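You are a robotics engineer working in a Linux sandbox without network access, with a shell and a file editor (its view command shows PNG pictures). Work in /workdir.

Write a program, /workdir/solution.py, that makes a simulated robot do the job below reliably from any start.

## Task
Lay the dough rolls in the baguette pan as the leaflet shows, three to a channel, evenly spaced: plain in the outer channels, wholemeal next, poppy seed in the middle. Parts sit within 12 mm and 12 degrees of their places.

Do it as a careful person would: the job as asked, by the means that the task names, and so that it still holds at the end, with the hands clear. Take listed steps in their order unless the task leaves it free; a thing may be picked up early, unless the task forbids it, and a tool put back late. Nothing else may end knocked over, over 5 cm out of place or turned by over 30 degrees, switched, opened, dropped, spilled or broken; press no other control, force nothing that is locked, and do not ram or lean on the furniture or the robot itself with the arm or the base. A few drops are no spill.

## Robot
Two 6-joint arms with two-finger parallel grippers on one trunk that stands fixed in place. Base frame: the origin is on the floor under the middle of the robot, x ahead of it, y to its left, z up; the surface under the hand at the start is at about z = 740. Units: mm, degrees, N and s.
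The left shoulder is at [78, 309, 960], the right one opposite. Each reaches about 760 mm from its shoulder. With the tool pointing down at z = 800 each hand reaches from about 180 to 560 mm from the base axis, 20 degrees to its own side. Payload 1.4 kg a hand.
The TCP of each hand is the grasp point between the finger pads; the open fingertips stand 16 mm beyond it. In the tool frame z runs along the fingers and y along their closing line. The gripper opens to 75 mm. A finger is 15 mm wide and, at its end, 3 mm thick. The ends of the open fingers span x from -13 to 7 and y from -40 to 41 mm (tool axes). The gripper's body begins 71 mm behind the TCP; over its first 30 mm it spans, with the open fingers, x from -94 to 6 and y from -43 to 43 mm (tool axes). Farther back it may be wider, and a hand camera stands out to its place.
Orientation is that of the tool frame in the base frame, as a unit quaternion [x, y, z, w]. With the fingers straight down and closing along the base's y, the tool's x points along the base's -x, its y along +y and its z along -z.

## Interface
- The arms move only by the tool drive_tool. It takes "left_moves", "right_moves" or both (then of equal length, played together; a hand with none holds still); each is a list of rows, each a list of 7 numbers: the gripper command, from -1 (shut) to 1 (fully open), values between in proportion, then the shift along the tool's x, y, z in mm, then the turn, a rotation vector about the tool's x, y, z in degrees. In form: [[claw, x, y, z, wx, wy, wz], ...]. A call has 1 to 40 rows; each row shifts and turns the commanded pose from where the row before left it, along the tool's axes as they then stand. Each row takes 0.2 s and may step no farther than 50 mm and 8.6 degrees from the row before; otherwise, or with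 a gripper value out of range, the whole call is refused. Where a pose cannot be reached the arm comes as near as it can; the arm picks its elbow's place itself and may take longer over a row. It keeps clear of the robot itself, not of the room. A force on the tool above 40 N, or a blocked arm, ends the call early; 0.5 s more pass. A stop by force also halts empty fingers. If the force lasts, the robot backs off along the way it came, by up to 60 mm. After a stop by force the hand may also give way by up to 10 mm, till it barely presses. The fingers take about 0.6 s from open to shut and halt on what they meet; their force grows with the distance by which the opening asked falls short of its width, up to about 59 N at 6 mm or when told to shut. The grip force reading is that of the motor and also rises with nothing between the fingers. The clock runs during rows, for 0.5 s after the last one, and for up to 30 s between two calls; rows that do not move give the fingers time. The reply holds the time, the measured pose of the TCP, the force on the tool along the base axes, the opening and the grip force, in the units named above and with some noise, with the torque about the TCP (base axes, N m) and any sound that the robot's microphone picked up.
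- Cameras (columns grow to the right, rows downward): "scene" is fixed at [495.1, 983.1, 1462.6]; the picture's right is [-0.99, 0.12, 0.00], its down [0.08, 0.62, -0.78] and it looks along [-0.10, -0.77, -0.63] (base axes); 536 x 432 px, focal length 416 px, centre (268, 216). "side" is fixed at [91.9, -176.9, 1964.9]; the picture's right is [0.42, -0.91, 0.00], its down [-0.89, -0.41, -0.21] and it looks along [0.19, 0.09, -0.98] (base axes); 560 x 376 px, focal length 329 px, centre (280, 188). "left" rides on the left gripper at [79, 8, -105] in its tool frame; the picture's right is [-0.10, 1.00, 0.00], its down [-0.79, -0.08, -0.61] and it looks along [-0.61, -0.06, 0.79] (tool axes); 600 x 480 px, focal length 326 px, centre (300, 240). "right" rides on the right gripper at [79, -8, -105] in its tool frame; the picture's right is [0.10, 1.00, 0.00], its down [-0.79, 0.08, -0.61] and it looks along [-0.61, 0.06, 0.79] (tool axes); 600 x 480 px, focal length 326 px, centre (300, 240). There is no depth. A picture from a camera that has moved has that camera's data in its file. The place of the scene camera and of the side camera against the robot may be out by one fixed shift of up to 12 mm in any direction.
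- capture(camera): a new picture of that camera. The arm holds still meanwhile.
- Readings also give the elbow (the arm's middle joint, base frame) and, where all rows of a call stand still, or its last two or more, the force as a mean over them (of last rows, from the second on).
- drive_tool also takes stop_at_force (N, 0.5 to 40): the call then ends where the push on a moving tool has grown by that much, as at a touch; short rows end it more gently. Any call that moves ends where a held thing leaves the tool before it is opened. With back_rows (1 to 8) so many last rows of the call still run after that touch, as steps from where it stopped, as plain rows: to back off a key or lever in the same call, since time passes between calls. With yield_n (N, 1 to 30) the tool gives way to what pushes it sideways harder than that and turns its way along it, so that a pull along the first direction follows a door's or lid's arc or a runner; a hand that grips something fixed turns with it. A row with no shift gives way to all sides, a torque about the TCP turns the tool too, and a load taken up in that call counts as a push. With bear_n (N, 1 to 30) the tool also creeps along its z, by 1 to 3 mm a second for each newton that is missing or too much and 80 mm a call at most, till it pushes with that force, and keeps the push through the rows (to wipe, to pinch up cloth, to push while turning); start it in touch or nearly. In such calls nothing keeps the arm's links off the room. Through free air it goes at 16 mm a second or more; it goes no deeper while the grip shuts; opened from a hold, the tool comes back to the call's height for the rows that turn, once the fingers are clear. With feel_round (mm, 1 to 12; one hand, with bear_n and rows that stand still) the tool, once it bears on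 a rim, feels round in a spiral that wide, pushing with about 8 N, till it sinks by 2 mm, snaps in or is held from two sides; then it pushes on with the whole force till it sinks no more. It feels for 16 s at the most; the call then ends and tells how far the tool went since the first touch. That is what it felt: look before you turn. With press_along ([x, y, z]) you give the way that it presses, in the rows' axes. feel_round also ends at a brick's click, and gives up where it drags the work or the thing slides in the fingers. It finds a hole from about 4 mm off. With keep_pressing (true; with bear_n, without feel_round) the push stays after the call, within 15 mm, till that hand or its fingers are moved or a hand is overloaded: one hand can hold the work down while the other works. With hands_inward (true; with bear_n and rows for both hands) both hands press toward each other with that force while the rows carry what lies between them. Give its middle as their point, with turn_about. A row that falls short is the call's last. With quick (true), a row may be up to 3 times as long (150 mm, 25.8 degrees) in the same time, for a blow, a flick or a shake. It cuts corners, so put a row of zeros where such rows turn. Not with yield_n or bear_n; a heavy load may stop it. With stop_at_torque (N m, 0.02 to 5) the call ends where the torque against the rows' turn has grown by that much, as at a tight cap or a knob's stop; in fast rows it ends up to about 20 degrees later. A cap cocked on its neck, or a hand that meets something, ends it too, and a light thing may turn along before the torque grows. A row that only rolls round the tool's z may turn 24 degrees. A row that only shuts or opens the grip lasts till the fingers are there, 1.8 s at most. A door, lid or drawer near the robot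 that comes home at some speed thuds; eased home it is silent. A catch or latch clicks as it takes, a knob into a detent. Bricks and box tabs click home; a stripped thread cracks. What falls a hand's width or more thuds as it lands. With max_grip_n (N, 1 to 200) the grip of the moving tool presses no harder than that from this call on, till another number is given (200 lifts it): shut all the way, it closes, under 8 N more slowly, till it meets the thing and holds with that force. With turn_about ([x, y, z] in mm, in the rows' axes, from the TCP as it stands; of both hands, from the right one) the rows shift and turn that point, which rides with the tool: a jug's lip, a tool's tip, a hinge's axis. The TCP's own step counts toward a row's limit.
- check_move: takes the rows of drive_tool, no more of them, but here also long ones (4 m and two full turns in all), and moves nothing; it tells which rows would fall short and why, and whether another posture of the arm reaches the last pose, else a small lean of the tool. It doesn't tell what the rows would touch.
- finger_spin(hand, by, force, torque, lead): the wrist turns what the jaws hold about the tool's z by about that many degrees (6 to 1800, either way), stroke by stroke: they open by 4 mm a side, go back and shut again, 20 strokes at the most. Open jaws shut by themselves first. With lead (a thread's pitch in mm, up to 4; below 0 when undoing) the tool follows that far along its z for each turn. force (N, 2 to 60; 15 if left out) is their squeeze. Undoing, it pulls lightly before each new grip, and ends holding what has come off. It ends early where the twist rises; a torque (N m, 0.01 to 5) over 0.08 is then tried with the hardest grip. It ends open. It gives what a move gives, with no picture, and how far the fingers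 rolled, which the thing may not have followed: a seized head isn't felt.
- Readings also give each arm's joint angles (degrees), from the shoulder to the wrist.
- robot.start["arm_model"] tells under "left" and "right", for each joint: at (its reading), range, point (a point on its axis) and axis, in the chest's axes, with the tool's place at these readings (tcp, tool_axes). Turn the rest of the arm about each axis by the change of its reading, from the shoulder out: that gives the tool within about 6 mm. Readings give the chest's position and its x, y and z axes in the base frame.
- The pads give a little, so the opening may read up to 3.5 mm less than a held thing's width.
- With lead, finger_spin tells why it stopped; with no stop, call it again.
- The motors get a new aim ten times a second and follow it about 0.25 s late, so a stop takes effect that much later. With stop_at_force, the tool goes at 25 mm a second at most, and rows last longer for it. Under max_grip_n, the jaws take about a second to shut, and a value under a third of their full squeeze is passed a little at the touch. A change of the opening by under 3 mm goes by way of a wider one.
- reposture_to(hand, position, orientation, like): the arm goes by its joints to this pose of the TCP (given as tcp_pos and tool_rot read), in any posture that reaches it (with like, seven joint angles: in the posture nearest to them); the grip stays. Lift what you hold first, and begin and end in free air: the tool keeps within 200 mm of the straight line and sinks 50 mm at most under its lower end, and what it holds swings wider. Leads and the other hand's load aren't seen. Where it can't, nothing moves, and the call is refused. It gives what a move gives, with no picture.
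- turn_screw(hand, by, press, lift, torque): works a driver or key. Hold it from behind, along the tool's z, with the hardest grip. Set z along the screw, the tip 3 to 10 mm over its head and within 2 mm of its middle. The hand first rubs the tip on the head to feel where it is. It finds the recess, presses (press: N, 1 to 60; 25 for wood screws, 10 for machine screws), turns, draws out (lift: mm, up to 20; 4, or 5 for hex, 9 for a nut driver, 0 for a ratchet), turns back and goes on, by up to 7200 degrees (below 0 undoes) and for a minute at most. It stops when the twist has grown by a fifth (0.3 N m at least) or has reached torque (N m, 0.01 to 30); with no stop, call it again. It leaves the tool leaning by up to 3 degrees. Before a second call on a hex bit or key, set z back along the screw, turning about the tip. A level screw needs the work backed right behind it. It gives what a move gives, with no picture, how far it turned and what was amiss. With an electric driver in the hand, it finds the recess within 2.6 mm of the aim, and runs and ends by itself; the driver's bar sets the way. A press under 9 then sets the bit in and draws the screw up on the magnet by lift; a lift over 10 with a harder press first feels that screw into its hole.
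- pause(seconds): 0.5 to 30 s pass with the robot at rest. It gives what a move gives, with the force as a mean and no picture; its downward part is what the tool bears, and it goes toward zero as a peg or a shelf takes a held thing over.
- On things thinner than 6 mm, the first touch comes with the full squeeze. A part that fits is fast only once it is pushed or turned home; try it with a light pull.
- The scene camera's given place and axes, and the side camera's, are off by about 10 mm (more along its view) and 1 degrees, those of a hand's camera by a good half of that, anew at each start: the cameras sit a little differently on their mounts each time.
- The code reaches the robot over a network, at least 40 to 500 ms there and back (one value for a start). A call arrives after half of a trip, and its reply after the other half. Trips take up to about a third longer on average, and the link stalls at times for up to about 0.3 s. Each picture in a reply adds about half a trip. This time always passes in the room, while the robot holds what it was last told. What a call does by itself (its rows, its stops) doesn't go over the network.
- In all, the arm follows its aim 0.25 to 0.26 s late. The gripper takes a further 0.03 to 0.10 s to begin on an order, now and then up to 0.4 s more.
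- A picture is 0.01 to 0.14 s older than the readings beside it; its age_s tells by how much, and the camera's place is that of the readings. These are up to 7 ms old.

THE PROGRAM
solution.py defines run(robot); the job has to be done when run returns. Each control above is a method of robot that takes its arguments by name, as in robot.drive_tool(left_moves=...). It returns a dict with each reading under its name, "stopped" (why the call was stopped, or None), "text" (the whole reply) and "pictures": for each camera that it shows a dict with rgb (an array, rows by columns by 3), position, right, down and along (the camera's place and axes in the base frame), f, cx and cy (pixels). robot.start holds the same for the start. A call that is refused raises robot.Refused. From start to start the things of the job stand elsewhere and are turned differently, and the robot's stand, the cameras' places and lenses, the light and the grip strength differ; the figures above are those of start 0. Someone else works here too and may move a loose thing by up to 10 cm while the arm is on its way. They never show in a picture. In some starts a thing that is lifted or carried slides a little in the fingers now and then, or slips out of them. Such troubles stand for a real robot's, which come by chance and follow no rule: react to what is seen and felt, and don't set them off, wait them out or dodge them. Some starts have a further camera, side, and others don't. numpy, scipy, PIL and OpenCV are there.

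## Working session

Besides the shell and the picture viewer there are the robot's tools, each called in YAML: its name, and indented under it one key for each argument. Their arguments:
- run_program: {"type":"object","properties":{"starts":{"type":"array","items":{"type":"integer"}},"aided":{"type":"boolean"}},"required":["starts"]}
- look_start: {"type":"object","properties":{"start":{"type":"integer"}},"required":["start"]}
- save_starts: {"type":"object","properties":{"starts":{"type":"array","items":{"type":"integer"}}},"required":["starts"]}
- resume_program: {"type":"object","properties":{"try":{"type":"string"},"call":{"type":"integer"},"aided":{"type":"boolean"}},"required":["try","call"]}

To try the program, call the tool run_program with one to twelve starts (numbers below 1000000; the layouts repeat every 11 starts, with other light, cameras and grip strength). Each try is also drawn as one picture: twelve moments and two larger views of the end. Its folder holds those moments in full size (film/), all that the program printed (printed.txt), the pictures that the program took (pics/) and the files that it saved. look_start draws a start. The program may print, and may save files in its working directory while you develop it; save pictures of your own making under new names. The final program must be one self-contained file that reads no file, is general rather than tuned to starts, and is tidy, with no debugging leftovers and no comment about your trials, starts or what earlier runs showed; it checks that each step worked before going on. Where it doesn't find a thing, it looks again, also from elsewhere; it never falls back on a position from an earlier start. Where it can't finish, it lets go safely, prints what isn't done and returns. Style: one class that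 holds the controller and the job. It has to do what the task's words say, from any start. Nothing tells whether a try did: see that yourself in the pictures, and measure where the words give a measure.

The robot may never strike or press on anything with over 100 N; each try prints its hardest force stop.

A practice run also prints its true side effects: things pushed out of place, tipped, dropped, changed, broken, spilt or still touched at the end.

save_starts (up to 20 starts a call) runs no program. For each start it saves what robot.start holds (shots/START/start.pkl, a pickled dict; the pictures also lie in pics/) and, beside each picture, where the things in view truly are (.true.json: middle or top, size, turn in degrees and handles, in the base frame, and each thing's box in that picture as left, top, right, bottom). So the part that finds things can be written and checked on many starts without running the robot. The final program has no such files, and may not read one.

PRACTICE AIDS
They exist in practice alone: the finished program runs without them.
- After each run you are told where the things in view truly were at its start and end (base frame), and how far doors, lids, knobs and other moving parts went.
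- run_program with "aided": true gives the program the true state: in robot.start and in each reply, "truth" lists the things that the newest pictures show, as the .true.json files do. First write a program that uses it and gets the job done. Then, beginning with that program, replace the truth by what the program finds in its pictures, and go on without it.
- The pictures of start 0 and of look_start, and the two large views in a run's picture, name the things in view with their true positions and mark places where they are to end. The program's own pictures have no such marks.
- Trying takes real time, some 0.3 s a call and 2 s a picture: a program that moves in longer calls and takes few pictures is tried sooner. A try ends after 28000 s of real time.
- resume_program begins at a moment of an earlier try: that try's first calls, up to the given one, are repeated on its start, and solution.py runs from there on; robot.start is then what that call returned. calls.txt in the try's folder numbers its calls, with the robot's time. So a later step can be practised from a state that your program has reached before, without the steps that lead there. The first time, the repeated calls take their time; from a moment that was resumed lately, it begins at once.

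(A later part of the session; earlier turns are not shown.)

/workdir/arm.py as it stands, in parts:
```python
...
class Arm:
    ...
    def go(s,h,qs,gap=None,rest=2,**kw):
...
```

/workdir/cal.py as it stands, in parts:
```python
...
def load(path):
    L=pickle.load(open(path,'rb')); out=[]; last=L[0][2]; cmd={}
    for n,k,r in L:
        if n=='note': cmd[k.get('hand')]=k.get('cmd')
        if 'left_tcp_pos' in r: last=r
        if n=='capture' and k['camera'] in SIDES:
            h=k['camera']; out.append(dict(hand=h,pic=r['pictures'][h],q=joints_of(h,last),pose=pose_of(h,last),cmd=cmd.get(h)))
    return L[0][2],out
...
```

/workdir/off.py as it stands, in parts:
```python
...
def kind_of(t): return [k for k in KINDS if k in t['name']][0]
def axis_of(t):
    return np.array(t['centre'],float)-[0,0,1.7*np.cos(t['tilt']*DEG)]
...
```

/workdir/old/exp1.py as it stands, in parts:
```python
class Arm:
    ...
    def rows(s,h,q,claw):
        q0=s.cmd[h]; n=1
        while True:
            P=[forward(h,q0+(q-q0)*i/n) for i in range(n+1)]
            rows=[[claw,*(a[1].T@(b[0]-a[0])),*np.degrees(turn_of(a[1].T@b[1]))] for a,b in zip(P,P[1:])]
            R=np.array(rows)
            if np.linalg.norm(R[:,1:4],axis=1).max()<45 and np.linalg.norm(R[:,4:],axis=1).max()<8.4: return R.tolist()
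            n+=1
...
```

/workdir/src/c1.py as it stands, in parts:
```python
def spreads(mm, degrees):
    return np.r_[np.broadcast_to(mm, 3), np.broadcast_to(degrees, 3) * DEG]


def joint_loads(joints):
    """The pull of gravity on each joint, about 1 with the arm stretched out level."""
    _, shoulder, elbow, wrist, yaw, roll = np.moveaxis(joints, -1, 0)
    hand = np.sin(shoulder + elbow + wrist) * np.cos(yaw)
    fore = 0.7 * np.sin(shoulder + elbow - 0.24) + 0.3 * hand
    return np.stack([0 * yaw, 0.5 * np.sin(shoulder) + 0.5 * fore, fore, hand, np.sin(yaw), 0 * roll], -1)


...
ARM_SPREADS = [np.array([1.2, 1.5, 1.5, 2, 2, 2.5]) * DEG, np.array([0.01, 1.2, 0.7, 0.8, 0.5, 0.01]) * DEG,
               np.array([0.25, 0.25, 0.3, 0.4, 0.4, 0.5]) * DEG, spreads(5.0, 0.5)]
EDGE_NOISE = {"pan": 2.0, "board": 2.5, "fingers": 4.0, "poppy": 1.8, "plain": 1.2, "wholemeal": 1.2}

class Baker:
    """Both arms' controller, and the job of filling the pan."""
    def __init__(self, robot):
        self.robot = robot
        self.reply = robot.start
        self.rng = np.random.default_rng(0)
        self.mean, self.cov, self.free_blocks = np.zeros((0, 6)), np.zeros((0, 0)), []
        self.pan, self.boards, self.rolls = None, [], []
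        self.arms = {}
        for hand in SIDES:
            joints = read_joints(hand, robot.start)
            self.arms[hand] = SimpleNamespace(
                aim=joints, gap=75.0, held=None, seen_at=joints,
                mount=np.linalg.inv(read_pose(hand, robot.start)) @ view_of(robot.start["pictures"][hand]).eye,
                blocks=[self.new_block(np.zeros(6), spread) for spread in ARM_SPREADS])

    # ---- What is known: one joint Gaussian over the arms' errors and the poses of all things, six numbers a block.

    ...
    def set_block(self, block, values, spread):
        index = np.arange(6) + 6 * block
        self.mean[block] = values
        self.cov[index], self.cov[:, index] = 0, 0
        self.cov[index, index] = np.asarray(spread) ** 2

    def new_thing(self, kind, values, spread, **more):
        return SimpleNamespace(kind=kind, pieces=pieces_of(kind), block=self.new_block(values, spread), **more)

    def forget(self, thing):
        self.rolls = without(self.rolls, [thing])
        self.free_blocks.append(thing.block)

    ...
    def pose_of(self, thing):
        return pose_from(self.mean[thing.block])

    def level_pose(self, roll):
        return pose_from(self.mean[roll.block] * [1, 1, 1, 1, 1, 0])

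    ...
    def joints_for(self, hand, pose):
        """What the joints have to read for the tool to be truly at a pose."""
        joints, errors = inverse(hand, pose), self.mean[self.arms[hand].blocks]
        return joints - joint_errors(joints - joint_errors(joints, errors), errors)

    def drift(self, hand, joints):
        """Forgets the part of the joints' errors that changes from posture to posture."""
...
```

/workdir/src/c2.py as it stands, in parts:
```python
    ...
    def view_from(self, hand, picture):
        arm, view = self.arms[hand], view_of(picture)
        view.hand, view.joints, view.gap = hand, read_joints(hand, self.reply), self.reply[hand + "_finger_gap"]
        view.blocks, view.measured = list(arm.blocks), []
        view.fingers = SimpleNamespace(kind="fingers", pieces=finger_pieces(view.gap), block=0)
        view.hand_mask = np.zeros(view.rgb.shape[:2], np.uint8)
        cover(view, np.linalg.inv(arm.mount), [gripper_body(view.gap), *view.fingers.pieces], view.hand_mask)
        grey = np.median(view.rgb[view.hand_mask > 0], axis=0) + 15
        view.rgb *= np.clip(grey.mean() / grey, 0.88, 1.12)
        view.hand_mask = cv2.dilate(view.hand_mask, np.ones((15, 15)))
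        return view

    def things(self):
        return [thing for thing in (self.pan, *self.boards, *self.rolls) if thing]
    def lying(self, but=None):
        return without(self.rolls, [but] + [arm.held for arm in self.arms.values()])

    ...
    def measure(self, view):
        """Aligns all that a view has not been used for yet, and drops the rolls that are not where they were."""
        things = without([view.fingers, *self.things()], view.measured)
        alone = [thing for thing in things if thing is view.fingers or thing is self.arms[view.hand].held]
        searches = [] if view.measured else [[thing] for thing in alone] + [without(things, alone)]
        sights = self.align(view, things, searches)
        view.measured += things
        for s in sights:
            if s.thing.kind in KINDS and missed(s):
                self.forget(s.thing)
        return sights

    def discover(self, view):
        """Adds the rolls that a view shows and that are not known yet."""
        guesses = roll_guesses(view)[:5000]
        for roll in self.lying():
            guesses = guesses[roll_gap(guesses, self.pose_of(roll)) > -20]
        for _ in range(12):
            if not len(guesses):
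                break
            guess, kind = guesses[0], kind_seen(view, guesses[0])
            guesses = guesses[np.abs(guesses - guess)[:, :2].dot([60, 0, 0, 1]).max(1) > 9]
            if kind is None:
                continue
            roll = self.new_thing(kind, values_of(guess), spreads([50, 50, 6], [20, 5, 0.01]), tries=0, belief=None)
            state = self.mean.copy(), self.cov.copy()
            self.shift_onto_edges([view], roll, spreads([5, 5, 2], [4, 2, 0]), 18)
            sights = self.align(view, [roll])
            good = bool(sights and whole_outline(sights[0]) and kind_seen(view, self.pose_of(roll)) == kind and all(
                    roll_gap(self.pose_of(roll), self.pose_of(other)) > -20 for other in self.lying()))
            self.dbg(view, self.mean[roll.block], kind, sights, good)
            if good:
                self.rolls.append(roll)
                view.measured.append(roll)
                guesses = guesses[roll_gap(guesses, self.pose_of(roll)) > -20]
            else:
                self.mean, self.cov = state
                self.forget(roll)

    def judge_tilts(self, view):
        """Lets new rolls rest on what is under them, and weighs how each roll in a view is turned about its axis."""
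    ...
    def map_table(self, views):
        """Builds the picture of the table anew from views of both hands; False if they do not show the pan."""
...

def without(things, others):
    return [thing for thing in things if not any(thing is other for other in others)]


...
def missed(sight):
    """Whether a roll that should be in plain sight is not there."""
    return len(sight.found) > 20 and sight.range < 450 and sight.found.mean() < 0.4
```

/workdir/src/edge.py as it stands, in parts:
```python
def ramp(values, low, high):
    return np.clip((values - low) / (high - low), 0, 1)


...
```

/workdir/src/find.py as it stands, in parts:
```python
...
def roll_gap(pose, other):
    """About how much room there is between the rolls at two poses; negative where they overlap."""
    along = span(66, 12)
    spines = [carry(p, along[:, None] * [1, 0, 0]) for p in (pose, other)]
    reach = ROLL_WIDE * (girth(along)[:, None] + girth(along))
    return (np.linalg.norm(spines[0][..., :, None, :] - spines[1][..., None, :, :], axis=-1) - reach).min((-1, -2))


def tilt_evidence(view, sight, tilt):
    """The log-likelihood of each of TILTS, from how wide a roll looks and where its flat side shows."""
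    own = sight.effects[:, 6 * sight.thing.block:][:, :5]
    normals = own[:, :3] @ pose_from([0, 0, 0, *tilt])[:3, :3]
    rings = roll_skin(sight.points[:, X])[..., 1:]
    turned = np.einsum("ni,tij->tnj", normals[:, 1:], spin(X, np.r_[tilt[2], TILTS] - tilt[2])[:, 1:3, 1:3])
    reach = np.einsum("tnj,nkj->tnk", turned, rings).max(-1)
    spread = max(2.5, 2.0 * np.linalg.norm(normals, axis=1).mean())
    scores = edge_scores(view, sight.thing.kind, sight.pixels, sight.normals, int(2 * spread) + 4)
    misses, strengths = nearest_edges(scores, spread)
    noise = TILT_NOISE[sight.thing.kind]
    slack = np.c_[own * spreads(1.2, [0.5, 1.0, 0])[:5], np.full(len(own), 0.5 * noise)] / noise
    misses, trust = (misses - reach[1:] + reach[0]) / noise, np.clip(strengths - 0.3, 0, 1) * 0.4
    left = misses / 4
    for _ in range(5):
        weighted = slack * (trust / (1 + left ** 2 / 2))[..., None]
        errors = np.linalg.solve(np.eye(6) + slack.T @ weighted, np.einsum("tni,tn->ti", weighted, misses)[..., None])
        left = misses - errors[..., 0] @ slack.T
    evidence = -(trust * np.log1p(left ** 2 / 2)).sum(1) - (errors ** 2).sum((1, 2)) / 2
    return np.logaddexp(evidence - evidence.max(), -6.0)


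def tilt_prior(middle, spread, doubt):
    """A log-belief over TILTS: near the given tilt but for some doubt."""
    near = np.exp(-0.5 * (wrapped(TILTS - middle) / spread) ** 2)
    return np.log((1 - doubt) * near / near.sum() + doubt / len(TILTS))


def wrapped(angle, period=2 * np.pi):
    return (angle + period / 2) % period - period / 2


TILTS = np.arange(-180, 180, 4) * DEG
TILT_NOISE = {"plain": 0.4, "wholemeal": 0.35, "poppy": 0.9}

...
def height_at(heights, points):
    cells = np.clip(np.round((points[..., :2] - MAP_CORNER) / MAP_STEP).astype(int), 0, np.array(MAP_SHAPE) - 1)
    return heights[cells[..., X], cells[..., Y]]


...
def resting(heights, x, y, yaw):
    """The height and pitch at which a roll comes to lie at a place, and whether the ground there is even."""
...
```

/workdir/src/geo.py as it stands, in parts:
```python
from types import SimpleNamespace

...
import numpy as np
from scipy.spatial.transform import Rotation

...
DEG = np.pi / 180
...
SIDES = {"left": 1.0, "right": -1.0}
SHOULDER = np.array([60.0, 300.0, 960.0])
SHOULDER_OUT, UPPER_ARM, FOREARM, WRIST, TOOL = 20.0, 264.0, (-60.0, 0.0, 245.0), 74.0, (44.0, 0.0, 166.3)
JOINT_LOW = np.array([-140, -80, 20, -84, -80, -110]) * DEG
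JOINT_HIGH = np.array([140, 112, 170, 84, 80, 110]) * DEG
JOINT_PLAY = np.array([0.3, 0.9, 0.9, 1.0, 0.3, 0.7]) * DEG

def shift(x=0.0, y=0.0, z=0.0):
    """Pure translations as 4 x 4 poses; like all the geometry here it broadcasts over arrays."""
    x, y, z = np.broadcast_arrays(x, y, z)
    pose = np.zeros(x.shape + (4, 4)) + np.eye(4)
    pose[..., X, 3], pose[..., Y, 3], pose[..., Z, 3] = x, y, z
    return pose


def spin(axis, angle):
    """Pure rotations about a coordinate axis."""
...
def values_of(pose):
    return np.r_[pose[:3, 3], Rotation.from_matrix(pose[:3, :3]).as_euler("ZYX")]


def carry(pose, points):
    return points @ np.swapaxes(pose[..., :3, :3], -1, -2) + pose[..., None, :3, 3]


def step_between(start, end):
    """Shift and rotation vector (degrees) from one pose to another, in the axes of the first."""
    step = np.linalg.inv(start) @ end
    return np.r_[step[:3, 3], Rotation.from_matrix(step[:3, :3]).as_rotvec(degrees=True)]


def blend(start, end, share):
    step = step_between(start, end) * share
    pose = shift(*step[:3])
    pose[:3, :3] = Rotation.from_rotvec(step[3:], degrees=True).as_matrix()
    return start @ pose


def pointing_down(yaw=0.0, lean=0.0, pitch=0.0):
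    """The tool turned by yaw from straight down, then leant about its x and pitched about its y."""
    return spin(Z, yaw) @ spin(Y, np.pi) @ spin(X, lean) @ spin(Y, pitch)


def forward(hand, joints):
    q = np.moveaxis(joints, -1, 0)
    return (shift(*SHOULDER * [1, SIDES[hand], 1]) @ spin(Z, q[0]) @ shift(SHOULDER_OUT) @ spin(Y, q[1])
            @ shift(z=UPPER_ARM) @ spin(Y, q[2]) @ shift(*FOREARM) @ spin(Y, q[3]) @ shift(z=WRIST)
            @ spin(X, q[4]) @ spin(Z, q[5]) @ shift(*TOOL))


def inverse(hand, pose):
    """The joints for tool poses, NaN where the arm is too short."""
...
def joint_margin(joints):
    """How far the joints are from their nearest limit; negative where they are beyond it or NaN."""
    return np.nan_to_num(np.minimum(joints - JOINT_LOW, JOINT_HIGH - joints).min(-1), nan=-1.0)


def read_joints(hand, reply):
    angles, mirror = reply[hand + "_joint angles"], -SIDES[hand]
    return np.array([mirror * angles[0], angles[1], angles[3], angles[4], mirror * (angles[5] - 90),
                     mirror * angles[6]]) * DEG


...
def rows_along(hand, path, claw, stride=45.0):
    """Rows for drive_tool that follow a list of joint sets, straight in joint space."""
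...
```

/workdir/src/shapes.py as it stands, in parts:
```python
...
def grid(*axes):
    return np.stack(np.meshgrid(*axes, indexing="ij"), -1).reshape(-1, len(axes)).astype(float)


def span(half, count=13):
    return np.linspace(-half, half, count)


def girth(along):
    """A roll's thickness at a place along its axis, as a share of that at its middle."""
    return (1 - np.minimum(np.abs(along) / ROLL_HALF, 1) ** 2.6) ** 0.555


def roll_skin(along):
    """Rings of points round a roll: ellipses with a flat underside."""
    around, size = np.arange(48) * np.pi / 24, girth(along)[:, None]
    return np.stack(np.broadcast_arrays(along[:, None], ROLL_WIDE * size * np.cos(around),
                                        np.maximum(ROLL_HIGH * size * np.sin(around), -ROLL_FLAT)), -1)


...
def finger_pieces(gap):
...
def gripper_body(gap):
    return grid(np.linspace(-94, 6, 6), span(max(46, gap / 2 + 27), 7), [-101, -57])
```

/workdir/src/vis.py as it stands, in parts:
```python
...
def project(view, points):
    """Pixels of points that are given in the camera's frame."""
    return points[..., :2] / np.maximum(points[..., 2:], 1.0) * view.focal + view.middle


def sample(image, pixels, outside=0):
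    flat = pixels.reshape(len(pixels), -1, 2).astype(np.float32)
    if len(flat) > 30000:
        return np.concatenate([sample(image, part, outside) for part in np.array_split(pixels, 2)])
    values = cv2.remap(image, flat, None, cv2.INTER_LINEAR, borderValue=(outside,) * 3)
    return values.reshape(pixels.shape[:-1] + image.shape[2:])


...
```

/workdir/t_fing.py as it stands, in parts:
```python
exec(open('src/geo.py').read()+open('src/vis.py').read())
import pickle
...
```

```bash
cd /workdir; df -h . | tail -1; ls runs/014_start0/pics | head -8; ls runs/014_start0/pics | wc -l; du -sh runs
cat > src/plan.py <<'E'


# ---- Shapes and costs for planning.

HOVER, DEPTH, GRIP_FORCE, OPENING = 75.0, 7.0, 15.0, 9.0
PARK = np.array([55, -10, 95, 80, 0, 0]) * DEG
# Where a hand first looks from: swing, reach and height of the wrist's line, outward tilt, tool roll, finger gap.
STATIONS = [(20, 330, 1020, 8, 100, 75), (5, 310, 1030, 8, 0, 8), (-22, 400, 1000, 12, -105, 75),
            (0, 370, 1020, 12, -85, 40), (25, 400, 1000, 12, -60, 75), (15, 500, 980, 15, 10, 8)]


def station(hand, swing, reach, height, tilt, roll):
    side = SIDES[hand]
    return (shift(SHOULDER[X], side * SHOULDER[Y], height) @ spin(Z, side * swing * DEG) @ shift(reach)
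            @ spin(Y, np.pi - tilt * DEG) @ spin(Z, side * roll * DEG) @ shift(TOOL[X]))


def postures(rng, count=16000):
    """Random postures with the hand camera above the table."""
    joints = rng.uniform([-65, -30, 25, 110, -45, -105], [65, 85, 140, 200, 45, 105], (count, 6)) * DEG
    joints[:, 3] -= joints[:, 1] + joints[:, 2]
    height = forward("left", joints)[:, Z, 3]
    return joints[(joint_margin(joints) > 4 * DEG) & (height > 825) & (height < 1050)]


def gripper_points(gap):
    """Points all over the hand, from the fingertips back: x, y, z and the room that each one needs."""
    points = []
    for z in (16, 12, 8, 3, -2, -8, -14, -20, -28, -36, -44, -52):
        front, back, thick = (np.interp(-z, -FINGER[:, 0], column) for column in FINGER.T[1:])
        for share in np.linspace(0, 1, 3 if z > -20 else 5):
            outer = thick + share * min(0, 2 - thick / 2)
            points += [[front + share * (back - front), side * (gap / 2 + out), z]
                       for side in (1, -1) for out in ([outer, 0] if z > 10 else [outer])]
    wrist = carry(spin(Z, np.arange(8) * np.pi / 4), grid([42], [0], [-140, -200, -260])).reshape(-1, 3) - [TOOL[X], 0, 0]
    points = np.r_[points, gripper_body(gap), wrist, grid([66, 92], span(20, 3), [-120, -91])]
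    return np.c_[points, np.interp(-points[:, Z], [-16, -8, 10, 57], [0, 0.5, 2.5, 4])]


def off_platform(points):
    return np.maximum(PLATFORM[0] - points, points - PLATFORM[1]).max(-1)


def room_above(heights, poses, points):
    """How much room the points, at each pose, have beyond what they need."""
    places = carry(poses, points[:, :3])
    return np.minimum(places[..., Z] - height_at(heights, places) - points[:, 3], off_platform(places) - 1).min(-1)


def slant_cost(poses):
    """The cost of a tool that leans across the roll or is pitched along it."""
    lean, pitch = (np.arcsin(np.clip(poses[..., Z, axis], -1, 1)) / DEG for axis in (Y, X))
    return np.where(poses[..., Z, Z] < -0.45, (lean / 16) ** 2 + (pitch / 22) ** 2, np.inf)


def strain_cost(joints):
    margin = joint_margin(joints) / DEG
    return np.where(margin > 2.0, 6 / np.maximum(margin, 1), np.inf)


def chances(belief):
    weights = np.exp(belief - belief.max())
    return weights / weights.sum()


def chance_near(belief, tilt, within):
    return chances(belief)[np.abs(wrapped(TILTS - tilt)) <= within].sum()


def righting_cost(belief, turns):
    """How much work a roll will still be after it is laid down turned by these angles about its axis."""
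    tilts = np.abs(wrapped(np.add.outer(turns, TILTS))) / DEG
    return (12 * ramp(tilts, 6, 24) + tilts / 4) @ chances(belief)


def settled(belief, turn):
    """The belief about a roll's tilt after it has been turned by an angle and let go."""
    tilts = wrapped(TILTS + turn)
    rights_itself = chances(belief) * (1 - ramp(np.abs(tilts), 12 * DEG, 30 * DEG))
    spread = np.exp(-0.5 * (wrapped(TILTS[:, None] - tilts) / (18 * DEG)) ** 2)
    upright = np.exp(tilt_prior(0, 3 * DEG, 0.02))
    return np.log(rights_itself.sum() * upright + (spread / spread.sum(0)) @ (chances(belief) - rights_itself) + 1e-4)


def breadth(direction):
    """How wide a roll looks from a direction, counted round its axis from above."""
    across = np.stack([np.cos(direction), np.sin(direction)], -1)
    return np.ptp(across @ roll_skin(np.zeros(1))[0, :, 1:].T, axis=-1)
E
cat > src/c3.py <<'E'

    # ---- Moving.

    def send(self, hand, rows):
        """Plays rows; False, with the aim set back to where the arm is, if they were cut short."""
        for first in range(0, len(rows), 40):
            self.reply = self.robot.drive_tool(**{hand + "_moves": rows[first:first + 40]}, max_grip_n=GRIP_FORCE)
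            if self.reply["stopped"] or "out of reach" in self.reply["text"]:
                self.arms[hand].aim = read_joints(hand, self.reply)
                return False
        return True

    def drive(self, hand, goals, stride=45.0, rest=2):
        """Moves through these readings of the joints, aiming each joint ahead by what its friction holds it back."""
        arm, now = self.arms[hand], read_joints(hand, self.reply)
        path, lead = [arm.aim], arm.aim - now
        for goal in goals:
            way, play = goal - now, JOINT_PLAY + LOADED_PLAY * np.abs(joint_loads(goal))
            goes_on = (lead * np.sign(way) > 0.6 * play) & (np.abs(lead) < 1.5 * play) & (np.abs(way).max() < 15 * DEG)
            stays = (np.abs(way) < 0.06 * DEG) & (np.abs(lead) < 1.5 * play)
            lead = np.where(goes_on | stays, lead, play * np.sign(way) * (0.8 + 0.2 * ramp(np.abs(way), 0, DEG)))
            path.append(np.clip(goal + lead, JOINT_LOW, JOINT_HIGH))
            now = goal
        claw, arm.aim = arm.gap / 37.5 - 1, path[-1]
        return self.send(hand, rows_along(hand, path, claw, stride) + [[claw, 0, 0, 0, 0, 0, 0]] * rest)

    def set_gap(self, hand, gap):
        self.arms[hand].gap = gap
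        self.send(hand, [[gap / 37.5 - 1, 0, 0, 0, 0, 0, 0]] * 2)
        return self.reply[hand + "_finger_gap"]

    def line(self, hand, pose, stride=20.0):
        """Moves the tool straight to a pose."""
        start = self.tool(hand)
        count = int(np.linalg.norm(pose[:3, 3] - start[:3, 3]) / 20) + 1
        goals = self.joints_for(hand, np.array([blend(start, pose, (i + 1) / count) for i in range(count)]))
        return joint_margin(goals).min() > 0 and self.drive(hand, goals, stride)

    def miss(self, hand, pose):
        return np.linalg.norm(self.tool(hand)[:3, 3] - pose[:3, 3])

    def ease_to(self, hand, pose):
        """Comes down to a pose along the fingers, making up for the arm's lag; whether it got there."""
        if not (self.line(hand, pose @ shift(z=-9), 14) and self.line(hand, pose, 8)):
            return False
        for _ in range(2):
            if 1.2 < self.miss(hand, pose) < 6:
                self.line(hand, pose, 8)
        return self.miss(hand, pose) < 5

    def back_off(self, hand):
        """Draws the hand back along its fingers, or straight up where that is out of reach."""
        tool = self.tool(hand)
        for pose in (tool @ shift(z=-HOVER), shift(z=HOVER) @ tool, tool @ shift(z=-HOVER / 2)):
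            if joint_margin(self.joints_for(hand, pose)) > 0:
                return self.line(hand, pose)
        return False

    def obstacles(self, but=None):
        return cv2.dilate(self.heights(self.lying(but)), np.ones((3, 3)))

    def room(self, hand, joints, points, heights):
        """The room that the hand has at these readings, both truly and as the robot's own guard sees it."""
        guarded = off_platform(carry(forward(hand, joints), points[points[:, 3] >= 0, :3])).min(-1) - 4
        return np.minimum(room_above(heights, self.tool(hand, joints), points), guarded)

    def hand_points(self, hand):
        arm = self.arms[hand]
        points = gripper_points(max(arm.gap, self.reply[hand + "_finger_gap"]))
        if arm.held:
            skin = carry(self.pose_of(arm.held), roll_skin(span(78, 9))[:, ::8].reshape(-1, 3))
            points = np.r_[points, np.c_[skin, np.full(len(skin), -0.1)]]
        return points

    def travel(self, hand, goal):
        """Goes to a posture by the lowest way that is clear of everything, with the other arm parked."""
        for other in without(SIDES, [hand]):
            self.park(other)
        return self.swing_to(hand, goal)

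    def park(self, hand):
        goal = PARK * [SIDES[hand], 1, 1, 1, 1, 1]
        if np.abs(read_joints(hand, self.reply) - goal).max() > 8 * DEG:
            self.swing_to(hand, goal)

    def swing_to(self, hand, goal):
        now, stride = read_joints(hand, self.reply), 35 if self.arms[hand].held else 48
        if joint_margin(goal) < 0:
            return False
        if self.pan is None:
            return self.drive(hand, [goal], stride)
        heights = cv2.dilate(self.heights(self.lying()), np.ones((9, 9)))
        points, best = self.hand_points(hand), (-np.inf, None)
        wanted = min(18, self.room(hand, np.array([now, goal]), points, heights).min() - 1)
        middle = inverse(hand, station(hand, 10, 330, 1010, 8, 0))
        ways = [[]] + [[end + share * (middle - end) * [0, 1, 1, 1, 1, 0] for end in (now, goal)]
                       for share in (0.2, 0.4, 0.7, 1.0)]
        for way in ways + [[middle], [ways[-1][0], middle, ways[-1][1]]]:
            path = [now, *way, goal]
            joints = np.concatenate([np.linspace(a, b, 14) for a, b in zip(path, path[1:])])
            room = self.room(hand, joints, points, heights).min()
            best = max(best, (room, path[1:]), key=lambda option: option[0])
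            if room >= wanted:
                break
        return self.drive(hand, best[1], stride, rest=3)
E
cat > src/c4.py <<'E'

    # ---- Looking.

    def snap(self, hand):
        return self.view_from(hand, self.robot.capture(camera=hand)["pictures"][hand])

    def survey(self):
        """Looks over the table with both hands and maps it; once more, from farther round, if that fails."""
        for turn in (0, -18, 18):
            views = []
            for hand in SIDES:
                for swing, *rest, gap in STATIONS:
                    self.arms[hand].gap = gap
                    self.travel(hand, inverse(hand, station(hand, swing + turn, *rest)))
                    views.append(self.snap(hand))
            if self.map_table(views):
                self.unseen = np.where(np.abs(SPOTS[:, Y]) > PAN_HALF[Y] - 40, 1.0, 0.2)
                for view in views:
                    self.tick_off(view)
                return True
        return False

    def look(self, hand, search=False):
        """Takes a picture and brings everything in line with it; rolls that have moved are looked for anew."""
        view, before = self.snap(hand), [(roll, self.pose_of(roll)) for roll in self.lying()]
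        self.drift(hand, view.joints)
        view.sights = self.measure(view)
        gone = [(roll, pose) for roll, pose in before if without([roll], self.rolls)]
        for _, pose in gone:
            self.expect_near(pose[:3, 3])
        if gone or search:
            self.discover(view)
            self.tick_off(view)
        for new in (roll for roll in self.rolls if roll.belief is None):
            for old, pose in gone:
                step = np.linalg.inv(pose) @ self.pose_of(new)
                if new.kind == old.kind and np.linalg.norm(step[:3, 3]) < 25:
                    new.tries, new.looks = old.tries, old.looks
        self.judge_tilts(view)
        return view

    def spots(self):
        return carry(self.pose_of(self.pan), SPOTS)

    def expect_near(self, point):
        self.unseen = np.maximum(self.unseen, 0.1) + 5 * np.exp(
            -0.5 * (np.linalg.norm((self.spots() - point)[:, :2], axis=1) / 90) ** 2)

    def tick_off(self, view):
        self.unseen *= 1 - 0.8 * well_seen(view, view.eye, self.spots(), 70)

    def look_from_best(self, merit_of, hands=SIDES, search=False):
        """Looks from the posture whose camera pose has the highest merit; False if none has any."""
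        heights, options = cv2.dilate(self.heights(self.lying()), np.ones((15, 15))), []
        for hand in hands:
            arm, now = self.arms[hand], read_joints(hand, self.reply)
            joints = postures(self.rng)
            merits = merit_of(arm.open_view, self.tool(hand, joints) @ arm.mount)
            merits = merits / (1 + 0.1 * np.abs(joints - now).max(1))
            order = np.argsort(-merits)[:300]
            order = order[self.room(hand, joints[order], gripper_points(75), heights) > 22]
            options += [(merits[i], hand, joints[i]) for i in order[:1] if merits[i] > 0]
        if options:
            _, hand, joints = max(options, key=lambda option: option[0])
            self.arms[hand].gap = 75.0
            self.travel(hand, joints)
            self.look(hand, search)
        return bool(options)

    def seek_rolls(self, views):
        """Looks where it has looked least, till all rolls are known."""
        for _ in range(views):
            if all(sum(roll.kind == kind for roll in self.rolls) >= len(PLACES_ALONG) * RECIPE.count(kind)
                   for kind in KINDS):
                return
            likely = np.argsort(-self.unseen * self.rng.uniform(0.5, 1, len(SPOTS)))[:250]
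            self.look_from_best(lambda view, eyes: well_seen(view, eyes, self.spots()[likely], 70) @ self.unseen[likely],
                                search=True)

    def study_tilt(self, roll):
        """Looks at a roll from the side from which the tilts it may have differ most."""
        pose, weights = self.level_pose(roll), chances(roll.belief)
        widths = breadth(TILTS[:, None] - TILTS)
        telling = np.sqrt((widths - (widths @ weights)[:, None]) ** 2 @ weights)

        def merit_of(view, eyes):
            x, y, z = carry(np.linalg.inv(pose), eyes[:, :3, 3]).T
            whole = well_seen(view, eyes, carry(pose, grid(span(72, 5), [0], [0])), 22).all(-1)
            distance = np.maximum(np.sqrt(x ** 2 + y ** 2 + z ** 2), 170)
            return whole * np.interp(np.arctan2(-y, z), TILTS, telling) * np.hypot(y, z) / distance ** 2

        roll.looks += 1
        self.look_from_best(merit_of, [self.nearer_hand(pose)])

    def nearer_hand(self, pose):
        return "left" if pose[Y, 3] > 0 else "right"
E
cat > src/c5.py <<'E'

    # ---- Planning.

    def places(self):
        """The kind and the pose of each place in the pan."""
        pan = self.pose_of(self.pan)
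        return [SimpleNamespace(kind=kind, along=along,
                                pose=pan @ shift((2 - channel) * CHANNEL, along, PAN_FLOOR + ROLL_FLAT) @ spin(Z, np.pi / 2))
                for along in PLACES_ALONG for channel, kind in enumerate(RECIPE)]

    def sits_in(self, roll, place):
        along, across, up, yaw, pitch, _ = values_of(np.linalg.inv(place.pose) @ self.level_pose(roll))
        slack = 1.0 if roll.tries < 3 else 1.35
        return (roll.kind == place.kind and np.linalg.norm([along, across, up]) < 8 * slack
                and np.hypot(wrapped(yaw, np.pi), pitch) < 8 * slack * DEG
                and chance_near(roll.belief, 0, 12.5 * DEG) > 0.25)

    def still_to_do(self):
        """The rolls that are not in a place, and the places without their roll."""
        rolls, places = self.lying(), []
        for place in self.places():
            there = [roll for roll in rolls if self.sits_in(roll, place)][:1]
            rolls = without(rolls, there)
            places += [] if there else [place]
        return rolls, places

    def grips_on(self, hand, roll, heights):
        """The ways to take hold of a roll that the arm can reach: tool poses in the roll's level frame, with costs."""
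        along, pitch, lean, flip = grid([0, -12, 12, -24, 24, -36, 36, -46, 46, -56, 56], span(48, 13) * DEG,
                                        span(56, 29) * DEG, [0, np.pi]).T
        level, gaps = self.level_pose(roll), 2 * ROLL_WIDE * girth(along)
        poses = shift(along) @ spin(X, lean) @ pointing_down(flip, 0, pitch) @ shift(z=DEPTH - FINGERTIP)
        tips = gripper_points(0)[:24]
        tips = tips[:, :3] + np.sign(np.arange(24) // 2 % 2 - 0.5)[:, None] * -gaps[:, None, None] / 2 * [0, 1, 0]
        tips = carry(level @ poses, tips)
        lack = np.maximum(height_at(heights, tips) + 0.5 - tips[..., Z], 0).max(1)
        shallower = lack / np.maximum(-(level @ poses)[:, Z, Z], 0.1)
        poses = poses @ shift(z=-shallower)
        joints = self.joints_for(hand, level @ poses)
        costs = (slant_cost(level @ poses) + strain_cost(joints) + (along / 24) ** 2 + (shallower / 2.5) ** 2
                 + self.rng.uniform(0, 1.5 * roll.tries + 0.01, len(along)))
        keep = np.isfinite(costs) & (shallower < DEPTH + 1)
        return SimpleNamespace(poses=poses[keep], costs=costs[keep], gaps=gaps[keep], depths=DEPTH - shallower[keep])

    def way_in(self, hand, poses, gap, heights):
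        """The room that the hand has, at least, as it comes down along its fingers to each pose."""
        joints = self.joints_for(hand, poses[:, None] @ shift(z=[0, -12, -30, -HOVER]))
        reachable = joint_margin(joints).min(1) > DEG
        return np.where(reachable, self.room(hand, np.nan_to_num(joints), gripper_points(gap), heights).min(1), -np.inf)

    def best_release(self, hand, holds, gap, targets, costs, heights):
        """The cheapest way to let go of a roll, held in one of these ways, at one of these targets."""
        hold, target = np.nonzero(np.isfinite(costs))
        poses = targets[target] @ holds[hold] 
        costs = costs[hold, target] + slant_cost(poses)
        order = np.argsort(costs)[:6000]
        costs[order] += strain_cost(self.joints_for(hand, poses[order]))
        order = order[np.argsort(costs[order])]
        best, tips = None, gripper_points(gap + OPENING)[:24]
        for chunk in np.array_split(order, np.arange(50, 900, 50))[:-1]:
            chunk = chunk[costs[chunk] < (best.cost if best else np.inf)]
            if not len(chunk):
                break
            drops = np.maximum(1.5 - room_above(heights, poses[chunk], tips), 2.5)
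            room = self.way_in(hand, shift(z=drops) @ poses[chunk], gap + OPENING, heights)
            totals = np.where((room > -0.5) & (drops < 14), costs[chunk] + (drops / 5) ** 2, np.inf)
            i = totals.argmin()
            if totals[i] < (best.cost if best else np.inf):
                best = SimpleNamespace(cost=totals[i], hold=hold[chunk[i]], target=target[chunk[i]],
                                       pose=shift(z=drops[i]) @ poses[chunk[i]])
        return best

    def targets_for(self, hand, roll, place, holds):
        """Poses for a roll in a place, or on this hand's board if there is none, and their costs for each hold."""
        if place:
            flip, tilt = grid([0, np.pi], np.array([0, 4, -4, 8, -8]) * DEG).T
            targets = place.pose @ spin(Z, flip) @ spin(X, tilt)
            facing = -(targets @ holds[:, None])[..., Y, X] * (np.sign(place.along) or SIDES[hand])
            return targets, (tilt / DEG / 3) ** 2 + 0.7 * (facing < 0)
        board = self.pose_of(self.boards[list(SIDES).index(hand)])
        x, yaw = grid(span(BOARD_HALF[X] - 90, 7), np.arange(8) * np.pi / 4).T
        spots = board @ shift(x, 0, BOARD_TOP + ROLL_HIGH - 1.5) @ spin(Z, yaw)
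        free = np.min([roll_gap(spots, self.pose_of(other)) for other in self.lying(but=roll)] + [x * 0 + 70], axis=0)
        costs = np.where(free > 20, ((70 - free) / 15) ** 2 + ((spots[:, X, 3] - 400) / 70) ** 2 + np.sin(yaw) ** 2, np.inf)
        best, tilts = np.argsort(costs)[:14], TILTS[::2]
        targets = (spots[best, None] @ spin(X, tilts)).reshape(-1, 4, 4)
        costs = costs[best, None] + righting_cost(roll.belief, tilts - TILTS[roll.belief.argmax()])
        return targets, np.tile(costs.ravel(), (len(holds), 1))

    def plan(self, hand, roll, place):
        """The cheapest way for a hand to take a roll to a place, or to the board if there is none."""
        heights, level, tilt = self.obstacles(but=roll), self.level_pose(roll), self.mean[roll.block, 5]
        grips = self.grips_on(hand, roll, heights)
        holds = spin(X, -tilt) @ grips.poses
        if place:
            firm = (grips.depths > 3) & (np.abs(grips.poses[:, X, 3]) < 45)
            outlook = np.where(firm & (np.abs(holds[:, Z, Y]) < 0.62), slant_cost(holds), np.inf)
        else:
            turns = span(96, 25) * DEG
            outlook = (slant_cost(spin(X, turns)[:, None] @ grips.poses) + righting_cost(roll.belief, turns)[:, None]).min(0)
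        order, best = np.argsort(grips.costs + outlook)[:1500], None
        for chunk in np.array_split(order, np.arange(40, len(order), 40)):
            chunk = chunk[grips.costs[chunk] + outlook[chunk] < (best.cost - 1 if best else np.inf)]
            if not len(chunk):
                break
            for spare, extra in ((19, 0), (11, 2)):
                gap, poses = np.median(grips.gaps[chunk]) + spare, grips.poses[chunk]
                # A leaning hand comes with its lower finger close to the roll, so that it stays off the ground.
                lean = (level @ poses)[:, Z, Y]
                offsets = np.sign(lean) * ramp(np.abs(lean), 0.25, 0.5) * ((gap - grips.gaps[chunk]) / 2 - 3)
                clear = self.way_in(hand, level @ poses @ shift(y=offsets, z=-4 * np.abs(lean)), gap, heights) > -0.5
                if not clear.any():
                    continue
                targets, costs = self.targets_for(hand, roll, place, holds[chunk[clear]])
                release = self.best_release(hand, holds[chunk[clear]], 34, targets,
                                            costs + grips.costs[chunk[clear], None] + extra, heights)
                if release and (not best or release.cost < best.cost):
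                    best = SimpleNamespace(hand=hand, roll=roll, place=place, cost=release.cost, gap=gap,
                                           grip=poses[clear][release.hold], offset=offsets[clear][release.hold],
                                           depth=grips.depths[chunk[clear]][release.hold])
                if clear.all():
                    break
        return best

    def pairings(self, rolls, places):
        """Which roll goes to which place, so that the ways are short and each hand stays on its own side."""
        costs = np.full((len(rolls), len(places)), 1e6)
        for i, roll in enumerate(rolls):
            start = self.pose_of(roll)
            shoulder = SHOULDER * [1, SIDES[self.nearer_hand(start)], 1]
            for j, place in enumerate(places):
                stretch = max(np.linalg.norm((place.pose[:3, 3] - shoulder)[:2]) - 500, 0)
                if roll.kind == place.kind:
                    costs[i, j] = (np.linalg.norm((place.pose - start)[:2, 3] * [0.5, 1]) / 100) ** 2 + (stretch / 40) ** 2
        return [(rolls[i], places[j]) for i, j in zip(*linear_sum_assignment(costs)) if costs[i, j] < 1e6]

    def tilt_known(self, roll):
        return chance_near(roll.belief, TILTS[roll.belief.argmax()], 9 * DEG) > 0.93

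    def next_step(self, last_hand):
        """The next thing to do for the rolls that are known: a plan, a roll to study, or None."""
        rolls, places = self.still_to_do()
        pairs = self.pairings([roll for roll in rolls if roll.tries < MOST_TRIES], places)
        pairs.sort(key=lambda pair: (self.nearer_hand(self.pose_of(pair[0])) != last_hand, pair[1].along == 0,
                                     self.mean[pair[0].block, X]))
        plans = []
        for roll, place in pairs:
            hand = self.nearer_hand(self.pose_of(roll))
            free = all(roll_gap(place.pose, self.pose_of(other)) > 0 for other in self.lying(but=roll))
            if free and self.tilt_known(roll) and abs(self.mean[roll.block, 5]) < 20 * DEG:
                plans += filter(None, [self.plan(hand, roll, place)])
                if plans and plans[-1].cost < 6:
                    break
        best = min(plans, key=lambda plan: plan.cost, default=None)
        if best and best.cost < 22:
            return best
        for roll, _ in pairs:
            if not self.tilt_known(roll) and roll.looks < 3:
                return SimpleNamespace(roll=roll, hand=None)
        for roll, _ in sorted(pairs, key=lambda pair: pair[0].tries):
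            plan = self.plan(self.nearer_hand(self.pose_of(roll)), roll, None)
            if plan and not (best and roll.tries):
                return plan
        return best
E
cat > src/c6.py <<'E'

    # ---- Handling rolls.

    def holds(self, hand):
        return 16 < self.reply[hand + "_finger_gap"] < 42

    def pick(self, plan):
        """Takes hold of a roll and lifts it; False, with the hand open and clear, if that did not work."""
        hand, roll, arm = plan.hand, plan.roll, self.arms[plan.hand]
        arm.gap = plan.gap

        def beside(back):
            return self.level_pose(roll) @ plan.grip @ shift(y=plan.offset, z=-back)

        if not self.travel(hand, self.joints_for(hand, beside(HOVER))):
            return self.withdraw(hand)
        self.look(hand)
        if without([roll], self.rolls):
            return False
        arrived = self.line(hand, beside(32))
        self.look(hand)
        if without([roll], self.rolls) or not arrived or not self.ease_to(hand, beside(0)):
            return self.withdraw(hand)
        arm.gap = 0.0
        if abs(plan.offset) > 1:
            self.line(hand, shift(z=-1.5) @ self.level_pose(roll) @ plan.grip, 3)
        self.set_gap(hand, 0.0)
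        if not self.holds(hand):
            self.set_gap(hand, plan.gap)
            return self.withdraw(hand, roll)
        x, _, z, yaw, pitch, tilt = values_of(np.linalg.inv(self.tool(hand)) @ self.pose_of(roll))
        self.set_block(roll.block, [x, 0, z, np.round(yaw / np.pi) * np.pi, pitch, tilt],
                       spreads([2, 0.5, 2], [2, 4, 0.01]))
        arm.held = roll
        self.back_off(hand)
        return self.check_hold(hand)

    def withdraw(self, hand, touched=None):
        self.back_off(hand)
        if touched:
            self.loosen(touched, spreads([3, 3, 1], [3, 1, 0]))
        self.look(hand)
        return False

    def loosen(self, thing, spread):
        index = np.arange(6) + 6 * thing.block
        self.cov[index, index] += spread ** 2

    def check_hold(self, hand):
        """Measures how the roll lies in the fingers; False if it has slipped out."""
        arm = self.arms[hand]
        roll = arm.held
        if self.holds(hand):
            self.loosen(roll, spreads([5, 0.2, 2], [0.5, 6, 0]))
            self.look(hand)
            return True
        arm.held = None
        self.forget(roll)
        self.expect_near(self.tool(hand)[:3, 3])
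        self.set_gap(hand, 75.0)
        self.look(hand, search=True)
        return False

    def release_plan(self, hand, place):
        roll = self.arms[hand].held
        holds = np.linalg.inv(self.pose_of(roll))[None]
        for goal in (place, None) if place else (None,):
            targets, costs = self.targets_for(hand, roll, goal and self.places()[goal.number], holds)
            release = self.best_release(hand, holds, self.reply[hand + "_finger_gap"], targets, costs, self.obstacles())
            if release:
                release.place = goal
                return release
        return None

    def put(self, hand, place):
        """Lays the held roll in its place, or on the board if there is none or it is out of reach."""
        arm = self.arms[hand]
        roll, release = arm.held, self.release_plan(hand, place)
        for _ in range(5):
            if release is None:
                break
            if self.miss(hand, release.pose @ shift(z=-40)) > 45:
                self.travel(hand, self.joints_for(hand, release.pose @ shift(z=-HOVER)))
            arrived = self.holds(hand) and self.line(hand, release.pose @ shift(z=-40))
            if not self.check_hold(hand):
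                return
            last, release = release, self.release_plan(hand, release.place)
            if arrived and release and np.abs(step_between(last.pose, release.pose)).max() < 12:
                self.ease_to(hand, release.pose)
                break
            self.back_off(hand)
        if not self.holds(hand):
            self.back_off(hand)
            self.check_hold(hand)
            return
        values = values_of(self.tool(hand) @ self.pose_of(roll))
        self.set_gap(hand, self.reply[hand + "_finger_gap"] + OPENING)
        arm.held, roll.looks = None, 0
        roll.belief = settled(roll.belief, values[5] - TILTS[roll.belief.argmax()])
        z, pitch, _ = resting(self.heights(self.lying(but=roll)), *values[[X, Y, 3]])
        self.set_block(roll.block, [*values[:2], z, values[3], pitch, TILTS[roll.belief.argmax()]],
                       spreads([3, 3, 1], [3, 1.5, 0.01]))
        self.back_off(hand)
        self.look(hand)

    # ---- The job.

    def inspect(self):
        """Looks at every place in the pan once more."""
        points = np.array([place.pose[:3, 3] for place in self.places()])
        left = np.ones(len(points))
        for _ in range(7):
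            if left.max() < 0.5:
                break
            self.look_from_best(lambda view, eyes: well_seen(view, eyes, points, 65) @ left)
            left *= ~well_seen(self.last_view, self.last_view.eye, points, 55)

    def fill_pan(self):
        hand, inspected, searches = "left", False, 0
        self.seek_rolls(6)
        for _ in range(MOST_STEPS):
            step = self.next_step(hand)
            if step and step.hand:
                hand, inspected = step.hand, False
                step.roll.tries += 1
                if self.pick(step):
                    self.put(hand, step.place)
                self.seek_rolls(2 * (self.unseen.max() > 2))
            elif step:
                self.study_tilt(step.roll)
            elif self.still_to_do()[1] and searches < 8:
                searches += 1
                self.seek_rolls(4)
            elif not inspected:
                self.inspect()
                inspected = True
            else:
                break

    def run(self):
        try:
            if self.survey():
                self.fill_pan()
        finally:
            for hand in SIDES:
                self.park(hand)
        places = self.still_to_do()[1] if self.pan else None
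        if places is None:
            print("Not done: the pan was not found.")
        elif places:
            print("Not done: no roll lies right in", ", ".join(place.name for place in places))
        else:
            print("All rolls lie in their places.")


def run(robot):
    Baker(robot).run()
E
python - <<'E'
s=open('src/c2.py').read()
a=s.index('def without(')
helpers=s[a:]; s=s[:a].rstrip()+'\n'
s=s.replace("tries=0, belief=None","tries=0, looks=0, belief=None")
s=s.replace('''            if s.thing.kind in KINDS and missed(s):''','''            if s.thing.kind in KINDS and s.thing is not self.arms[view.hand].held and missed(s):''')
s=s.replace('''        view.hand_mask = cv2.dilate(view.hand_mask, np.ones((15, 15)))
''','''        view.hand_mask = cv2.dilate(view.hand_mask, np.ones((15, 15)))
        view.free = cv2.distanceTransform(np.pad(1 - view.hand_mask, 1), cv2.DIST_L2, 3)[1:-1, 1:-1]
        self.last_view = view
''')
open('src/c2.py','w').write(s)
helpers=helpers.replace('''def fingers_in(view):
    return SimpleNamespace(kind="fingers", pieces=finger_pieces(view.gap), block=0)


''','').replace("sight.found.mean() < 0.4","sight.found.mean() < 0.55")
f=open('src/find.py').read()
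f=f.replace("def tilt_evidence",helpers.rstrip()+'''


def well_seen(view, eyes, points, radius):
    """Whether a camera like this view's, at these poses, has a close, clear sight of a ball round each point."""
    seen = carry(np.linalg.inv(eyes), points).reshape(-1, len(points), 3)
    ranges, above = np.linalg.norm(seen, axis=-1), eyes[..., None, Z, 3] - points[:, Z]
    clear = sample(view.free, project(view, seen)) * ranges / view.focal > radius
    return (clear & (seen[..., Z] > 60) & (ranges < 420) & (above > 0.53 * ranges)).reshape(above.shape)


def tilt_evidence''')
f=f.replace('TILT_NOISE = {','''# Where a roll may lie, in the pan's frame.
SPOTS = grid(np.arange(-190, 400, 30), span(555, 38), [20])
SPOTS = SPOTS[(SPOTS[:, X] < LEAFLET_FOOT) | (np.abs(SPOTS[:, Y]) > LEAFLET_HALF)]
TILT_NOISE = {''')
open('src/find.py','w').write(f)
s=open('src/c1.py').read()
s=s.replace('''for spread in ARM_SPREADS])
''','''for spread in ARM_SPREADS])
            self.arms[hand].open_view = self.view_from(hand, robot.start["pictures"][hand])
''').replace("self.pan, self.boards, self.rolls = None, [], []","self.pan, self.boards, self.rolls = None, [], []\n        self.unseen, self.last_view = np.ones(len(SPOTS)), None")
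s=s.replace("EDGE_NOISE =","MOST_TRIES, MOST_STEPS = 9, 110\nEDGE_NOISE =")
open('src/c1.py','w').write(s)
s=open('src/geo.py').read()
s=s.replace("JOINT_PLAY = np.array([0.3, 0.9, 0.9, 1.0, 0.3, 0.7]) * DEG","JOINT_PLAY = np.array([0.25, 0.3, 1.0, 0.8, 0.6, 0.87]) * DEG\nLOADED_PLAY = np.array([0, 1.7, 0, 0.25, 0, 0]) * DEG")
s=s.replace("from scipy.spatial","from scipy.optimize import linear_sum_assignment\nfrom scipy.spatial")
open('src/geo.py','w').write(s)
s=open('src/c5.py').read()
s=s.replace('''        return [SimpleNamespace(kind=kind, along=along,
                                pose=pan @ shift((2 - channel) * CHANNEL, along, PAN_FLOOR + ROLL_FLAT) @ spin(Z, np.pi / 2))
                for along in PLACES_ALONG for channel, kind in enumerate(RECIPE)]''','''        return [SimpleNamespace(number=number, kind=RECIPE[channel], along=along, name=f"channel {channel + 1} at {along:.0f} mm",
                                pose=pan @ shift((2 - channel) * CHANNEL, along, PAN_FLOOR + ROLL_FLAT) @ spin(Z, np.pi / 2))
                for number, (along, channel) in enumerate(product(PLACES_ALONG, range(len(RECIPE))))]''')
open('src/c5.py','w').write(s)
s=open('src/geo.py').read().replace("from types import","from itertools import product\nfrom types import"); open('src/geo.py','w').write(s)
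E
echo "geo vis shapes edge find plan c1 c2 c3 c4 c5 c6" > src/order
cat > t_p.py <<'E'
exec(open('off.py').read())
BO={0:((61,429.5,2.8),(48.6,-431,-3.9)),1:((52,457.5,-5),(48,-435,1.7)),10:((37,419,-.9),(51.5,-440.5,.8)),2:((73.6,461.5,-3.5),(33.4,-467,-2)),3:((34.5,465,.5),(67,-443,-4.9)),5:((45,443,3.4),(40,-429,-1.8)),6:((72,464,2),(53,-416,.7)),8:((54,436,-2.2),(48,-466,-3.5)),9:((39.5,442.6,.1),(49.6,-427.7,-1.7))}
def world(n):
    st=pickle.load(open(f'shots/{n}/start.pkl','rb')); B=Baker(SimpleNamespace(start=st))
    T=pickle.load(open(f'runs/014_start{n}/log.pkl','rb'))[0][2]['truth']; px,py=[t for t in T if 'pan' in t['name']][0]['centre'][:2]
    B.pan=B.new_thing('pan',[px,py,740,0,0,0],np.ones(6)); B.boards=[B.new_thing('board',[px+b[0],py+b[1],740,b[2]*DEG,0,0],np.ones(6)) for b in BO[n]]
    for t in T:
        if 'roll' in t['name']:
            x,y,z=axis_of(t); z2,p,e=resting(B.heights(),x,y,t['yaw']*DEG); tilt=t['tilt']*DEG*(t['tilt']>20)
            B.rolls.append(B.new_thing(kind_of(t),[x,y,z if tilt else z2,t['yaw']*DEG,p,tilt],np.ones(6),tries=0,looks=0,belief=tilt_prior(tilt,2*DEG,.01)))
    return B
def told(B,p):
    T=B.level_pose(p.roll)@p.grip
    return f"{p.roll.kind[:2]}{B.mean[p.roll.block,:2].round()}>{p.place.number if p.place else 'B'} c{p.cost:.0f} s{p.grip[0,3]:.0f} l{np.arcsin(T[2,1])/DEG:.0f} p{np.arcsin(T[2,0])/DEG:.0f} d{p.depth:.0f} g{p.gap:.0f}"
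if __name__=='__main__':
  for n in map(int,sys.argv[1:]):
    B=world(n); hand='left'; out=[]; t0=time.time()
    for i in range(24):
        p=B.next_step(hand)
        if not p: break
        hand=p.hand; p.roll.tries+=1
        if p.cost>8 or not p.place: out.append(told(B,p))
        if p.place: B.mean[p.roll.block]=values_of(p.place.pose)
        else: B.mean[p.roll.block]=[400+0*i,B.mean[B.boards[hand=='right'].block,1],765.3,0,0,0]
        p.roll.belief=tilt_prior(0,2*DEG,.01)
    r,pl=B.still_to_do(); print(n,round(time.time()-t0),i,'; '.join(out),'LEFT',[B.mean[x.block,:2].round() for x in r],[x.number for x in pl])
E
python t_p.py 0 1 2 3 5 > o1.txt 2>&1 & python t_p.py 6 8 9 10 > o2.txt 2>&1; wait; cat o1.txt o2.txt
```

```text
/dev/vda        252G  3.0G   79G   4% /
000_left.json
000_left.png
000_right.json
000_right.png
000_scene.json
000_scene.png
000_side.json
000_side.png
70
776M	runs
0 2 16 po[664. 514.]>2 c11 s-12 l-28 p-0 d4 g55; wh[727. 319.]>B c25 s-49 l-28 p-14 d6 g52 LEFT [] []
1 2 15 wh[ 726. -346.]>6 c11 s-31 l0 p-38 d7 g54; pl[758. 391.]>B c13 s31 l-28 p-35 d5 g52 LEFT [array([753., 596.])] [2]
2 2 16 pl[665. 553.]>0 c12 s27 l20 p15 d5 g46; po[739. 366.]>B c10 s41 l-20 p-30 d7 g54 LEFT [] []
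3 57 15 wh[ 675. -294.]>11 c9 s40 l12 p-23 d7 g55; wh[683. 465.]>1 c11 s0 l28 p-0 d4 g54; pl[159. 507.]>B c3 s-13 l0 p8 d7 g55; wh[666. 326.]>B c22 s19 l-12 p-31 d7 g54; pl[ 312. -388.]>B c3 s-0 l0 p-0 d7 g55; pl[ 253. -387.]>B c9 s-0 l0 p-0 d7 g55 LEFT [array([400., 510.]), array([400., 510.]), array([ 400., -398.]), array([ 400., -398.])] [4, 9, 13, 14]
5 2 16 po[651. 507.]>2 c8 s-3 l16 p15 d6 g47; wh[742. 440.]>B c33 s0 l40 p-0 d2 g54 LEFT [] []
6 2 17 wh[ 709. -418.]>B c58 s-6 l24 p-29 d4 g54; po[756. 384.]>B c40 s30 l24 p-36 d7 g52 LEFT [] []
8 3 16 po[ 702. -423.]>7 c12 s-27 l-20 p15 d5 g46; po[689. 525.]>2 c13 s14 l28 p7 d3 g52; wh[763. 471.]>B c47 s-12 l-48 p-0 d-0 g52 LEFT [] []
9 2 15 po[716. 366.]>12 c10 s-30 l8 p-35 d7 g55; pl[692. 491.]>0 c13 s-18 l20 p-31 d7 g55 LEFT [] []
10 2 18 wh[669. 421.]>3 c9 s2 l-24 p-7 d5 g55; wh[767. 439.]>B c45 s-58 l-48 p-5 d4 g50; po[763. 244.]>B c17 s53 l-4 p-44 d7 g50; po[ 774. -457.]>B c70 s45 l32 p-33 d2 g42 LEFT [] []
```

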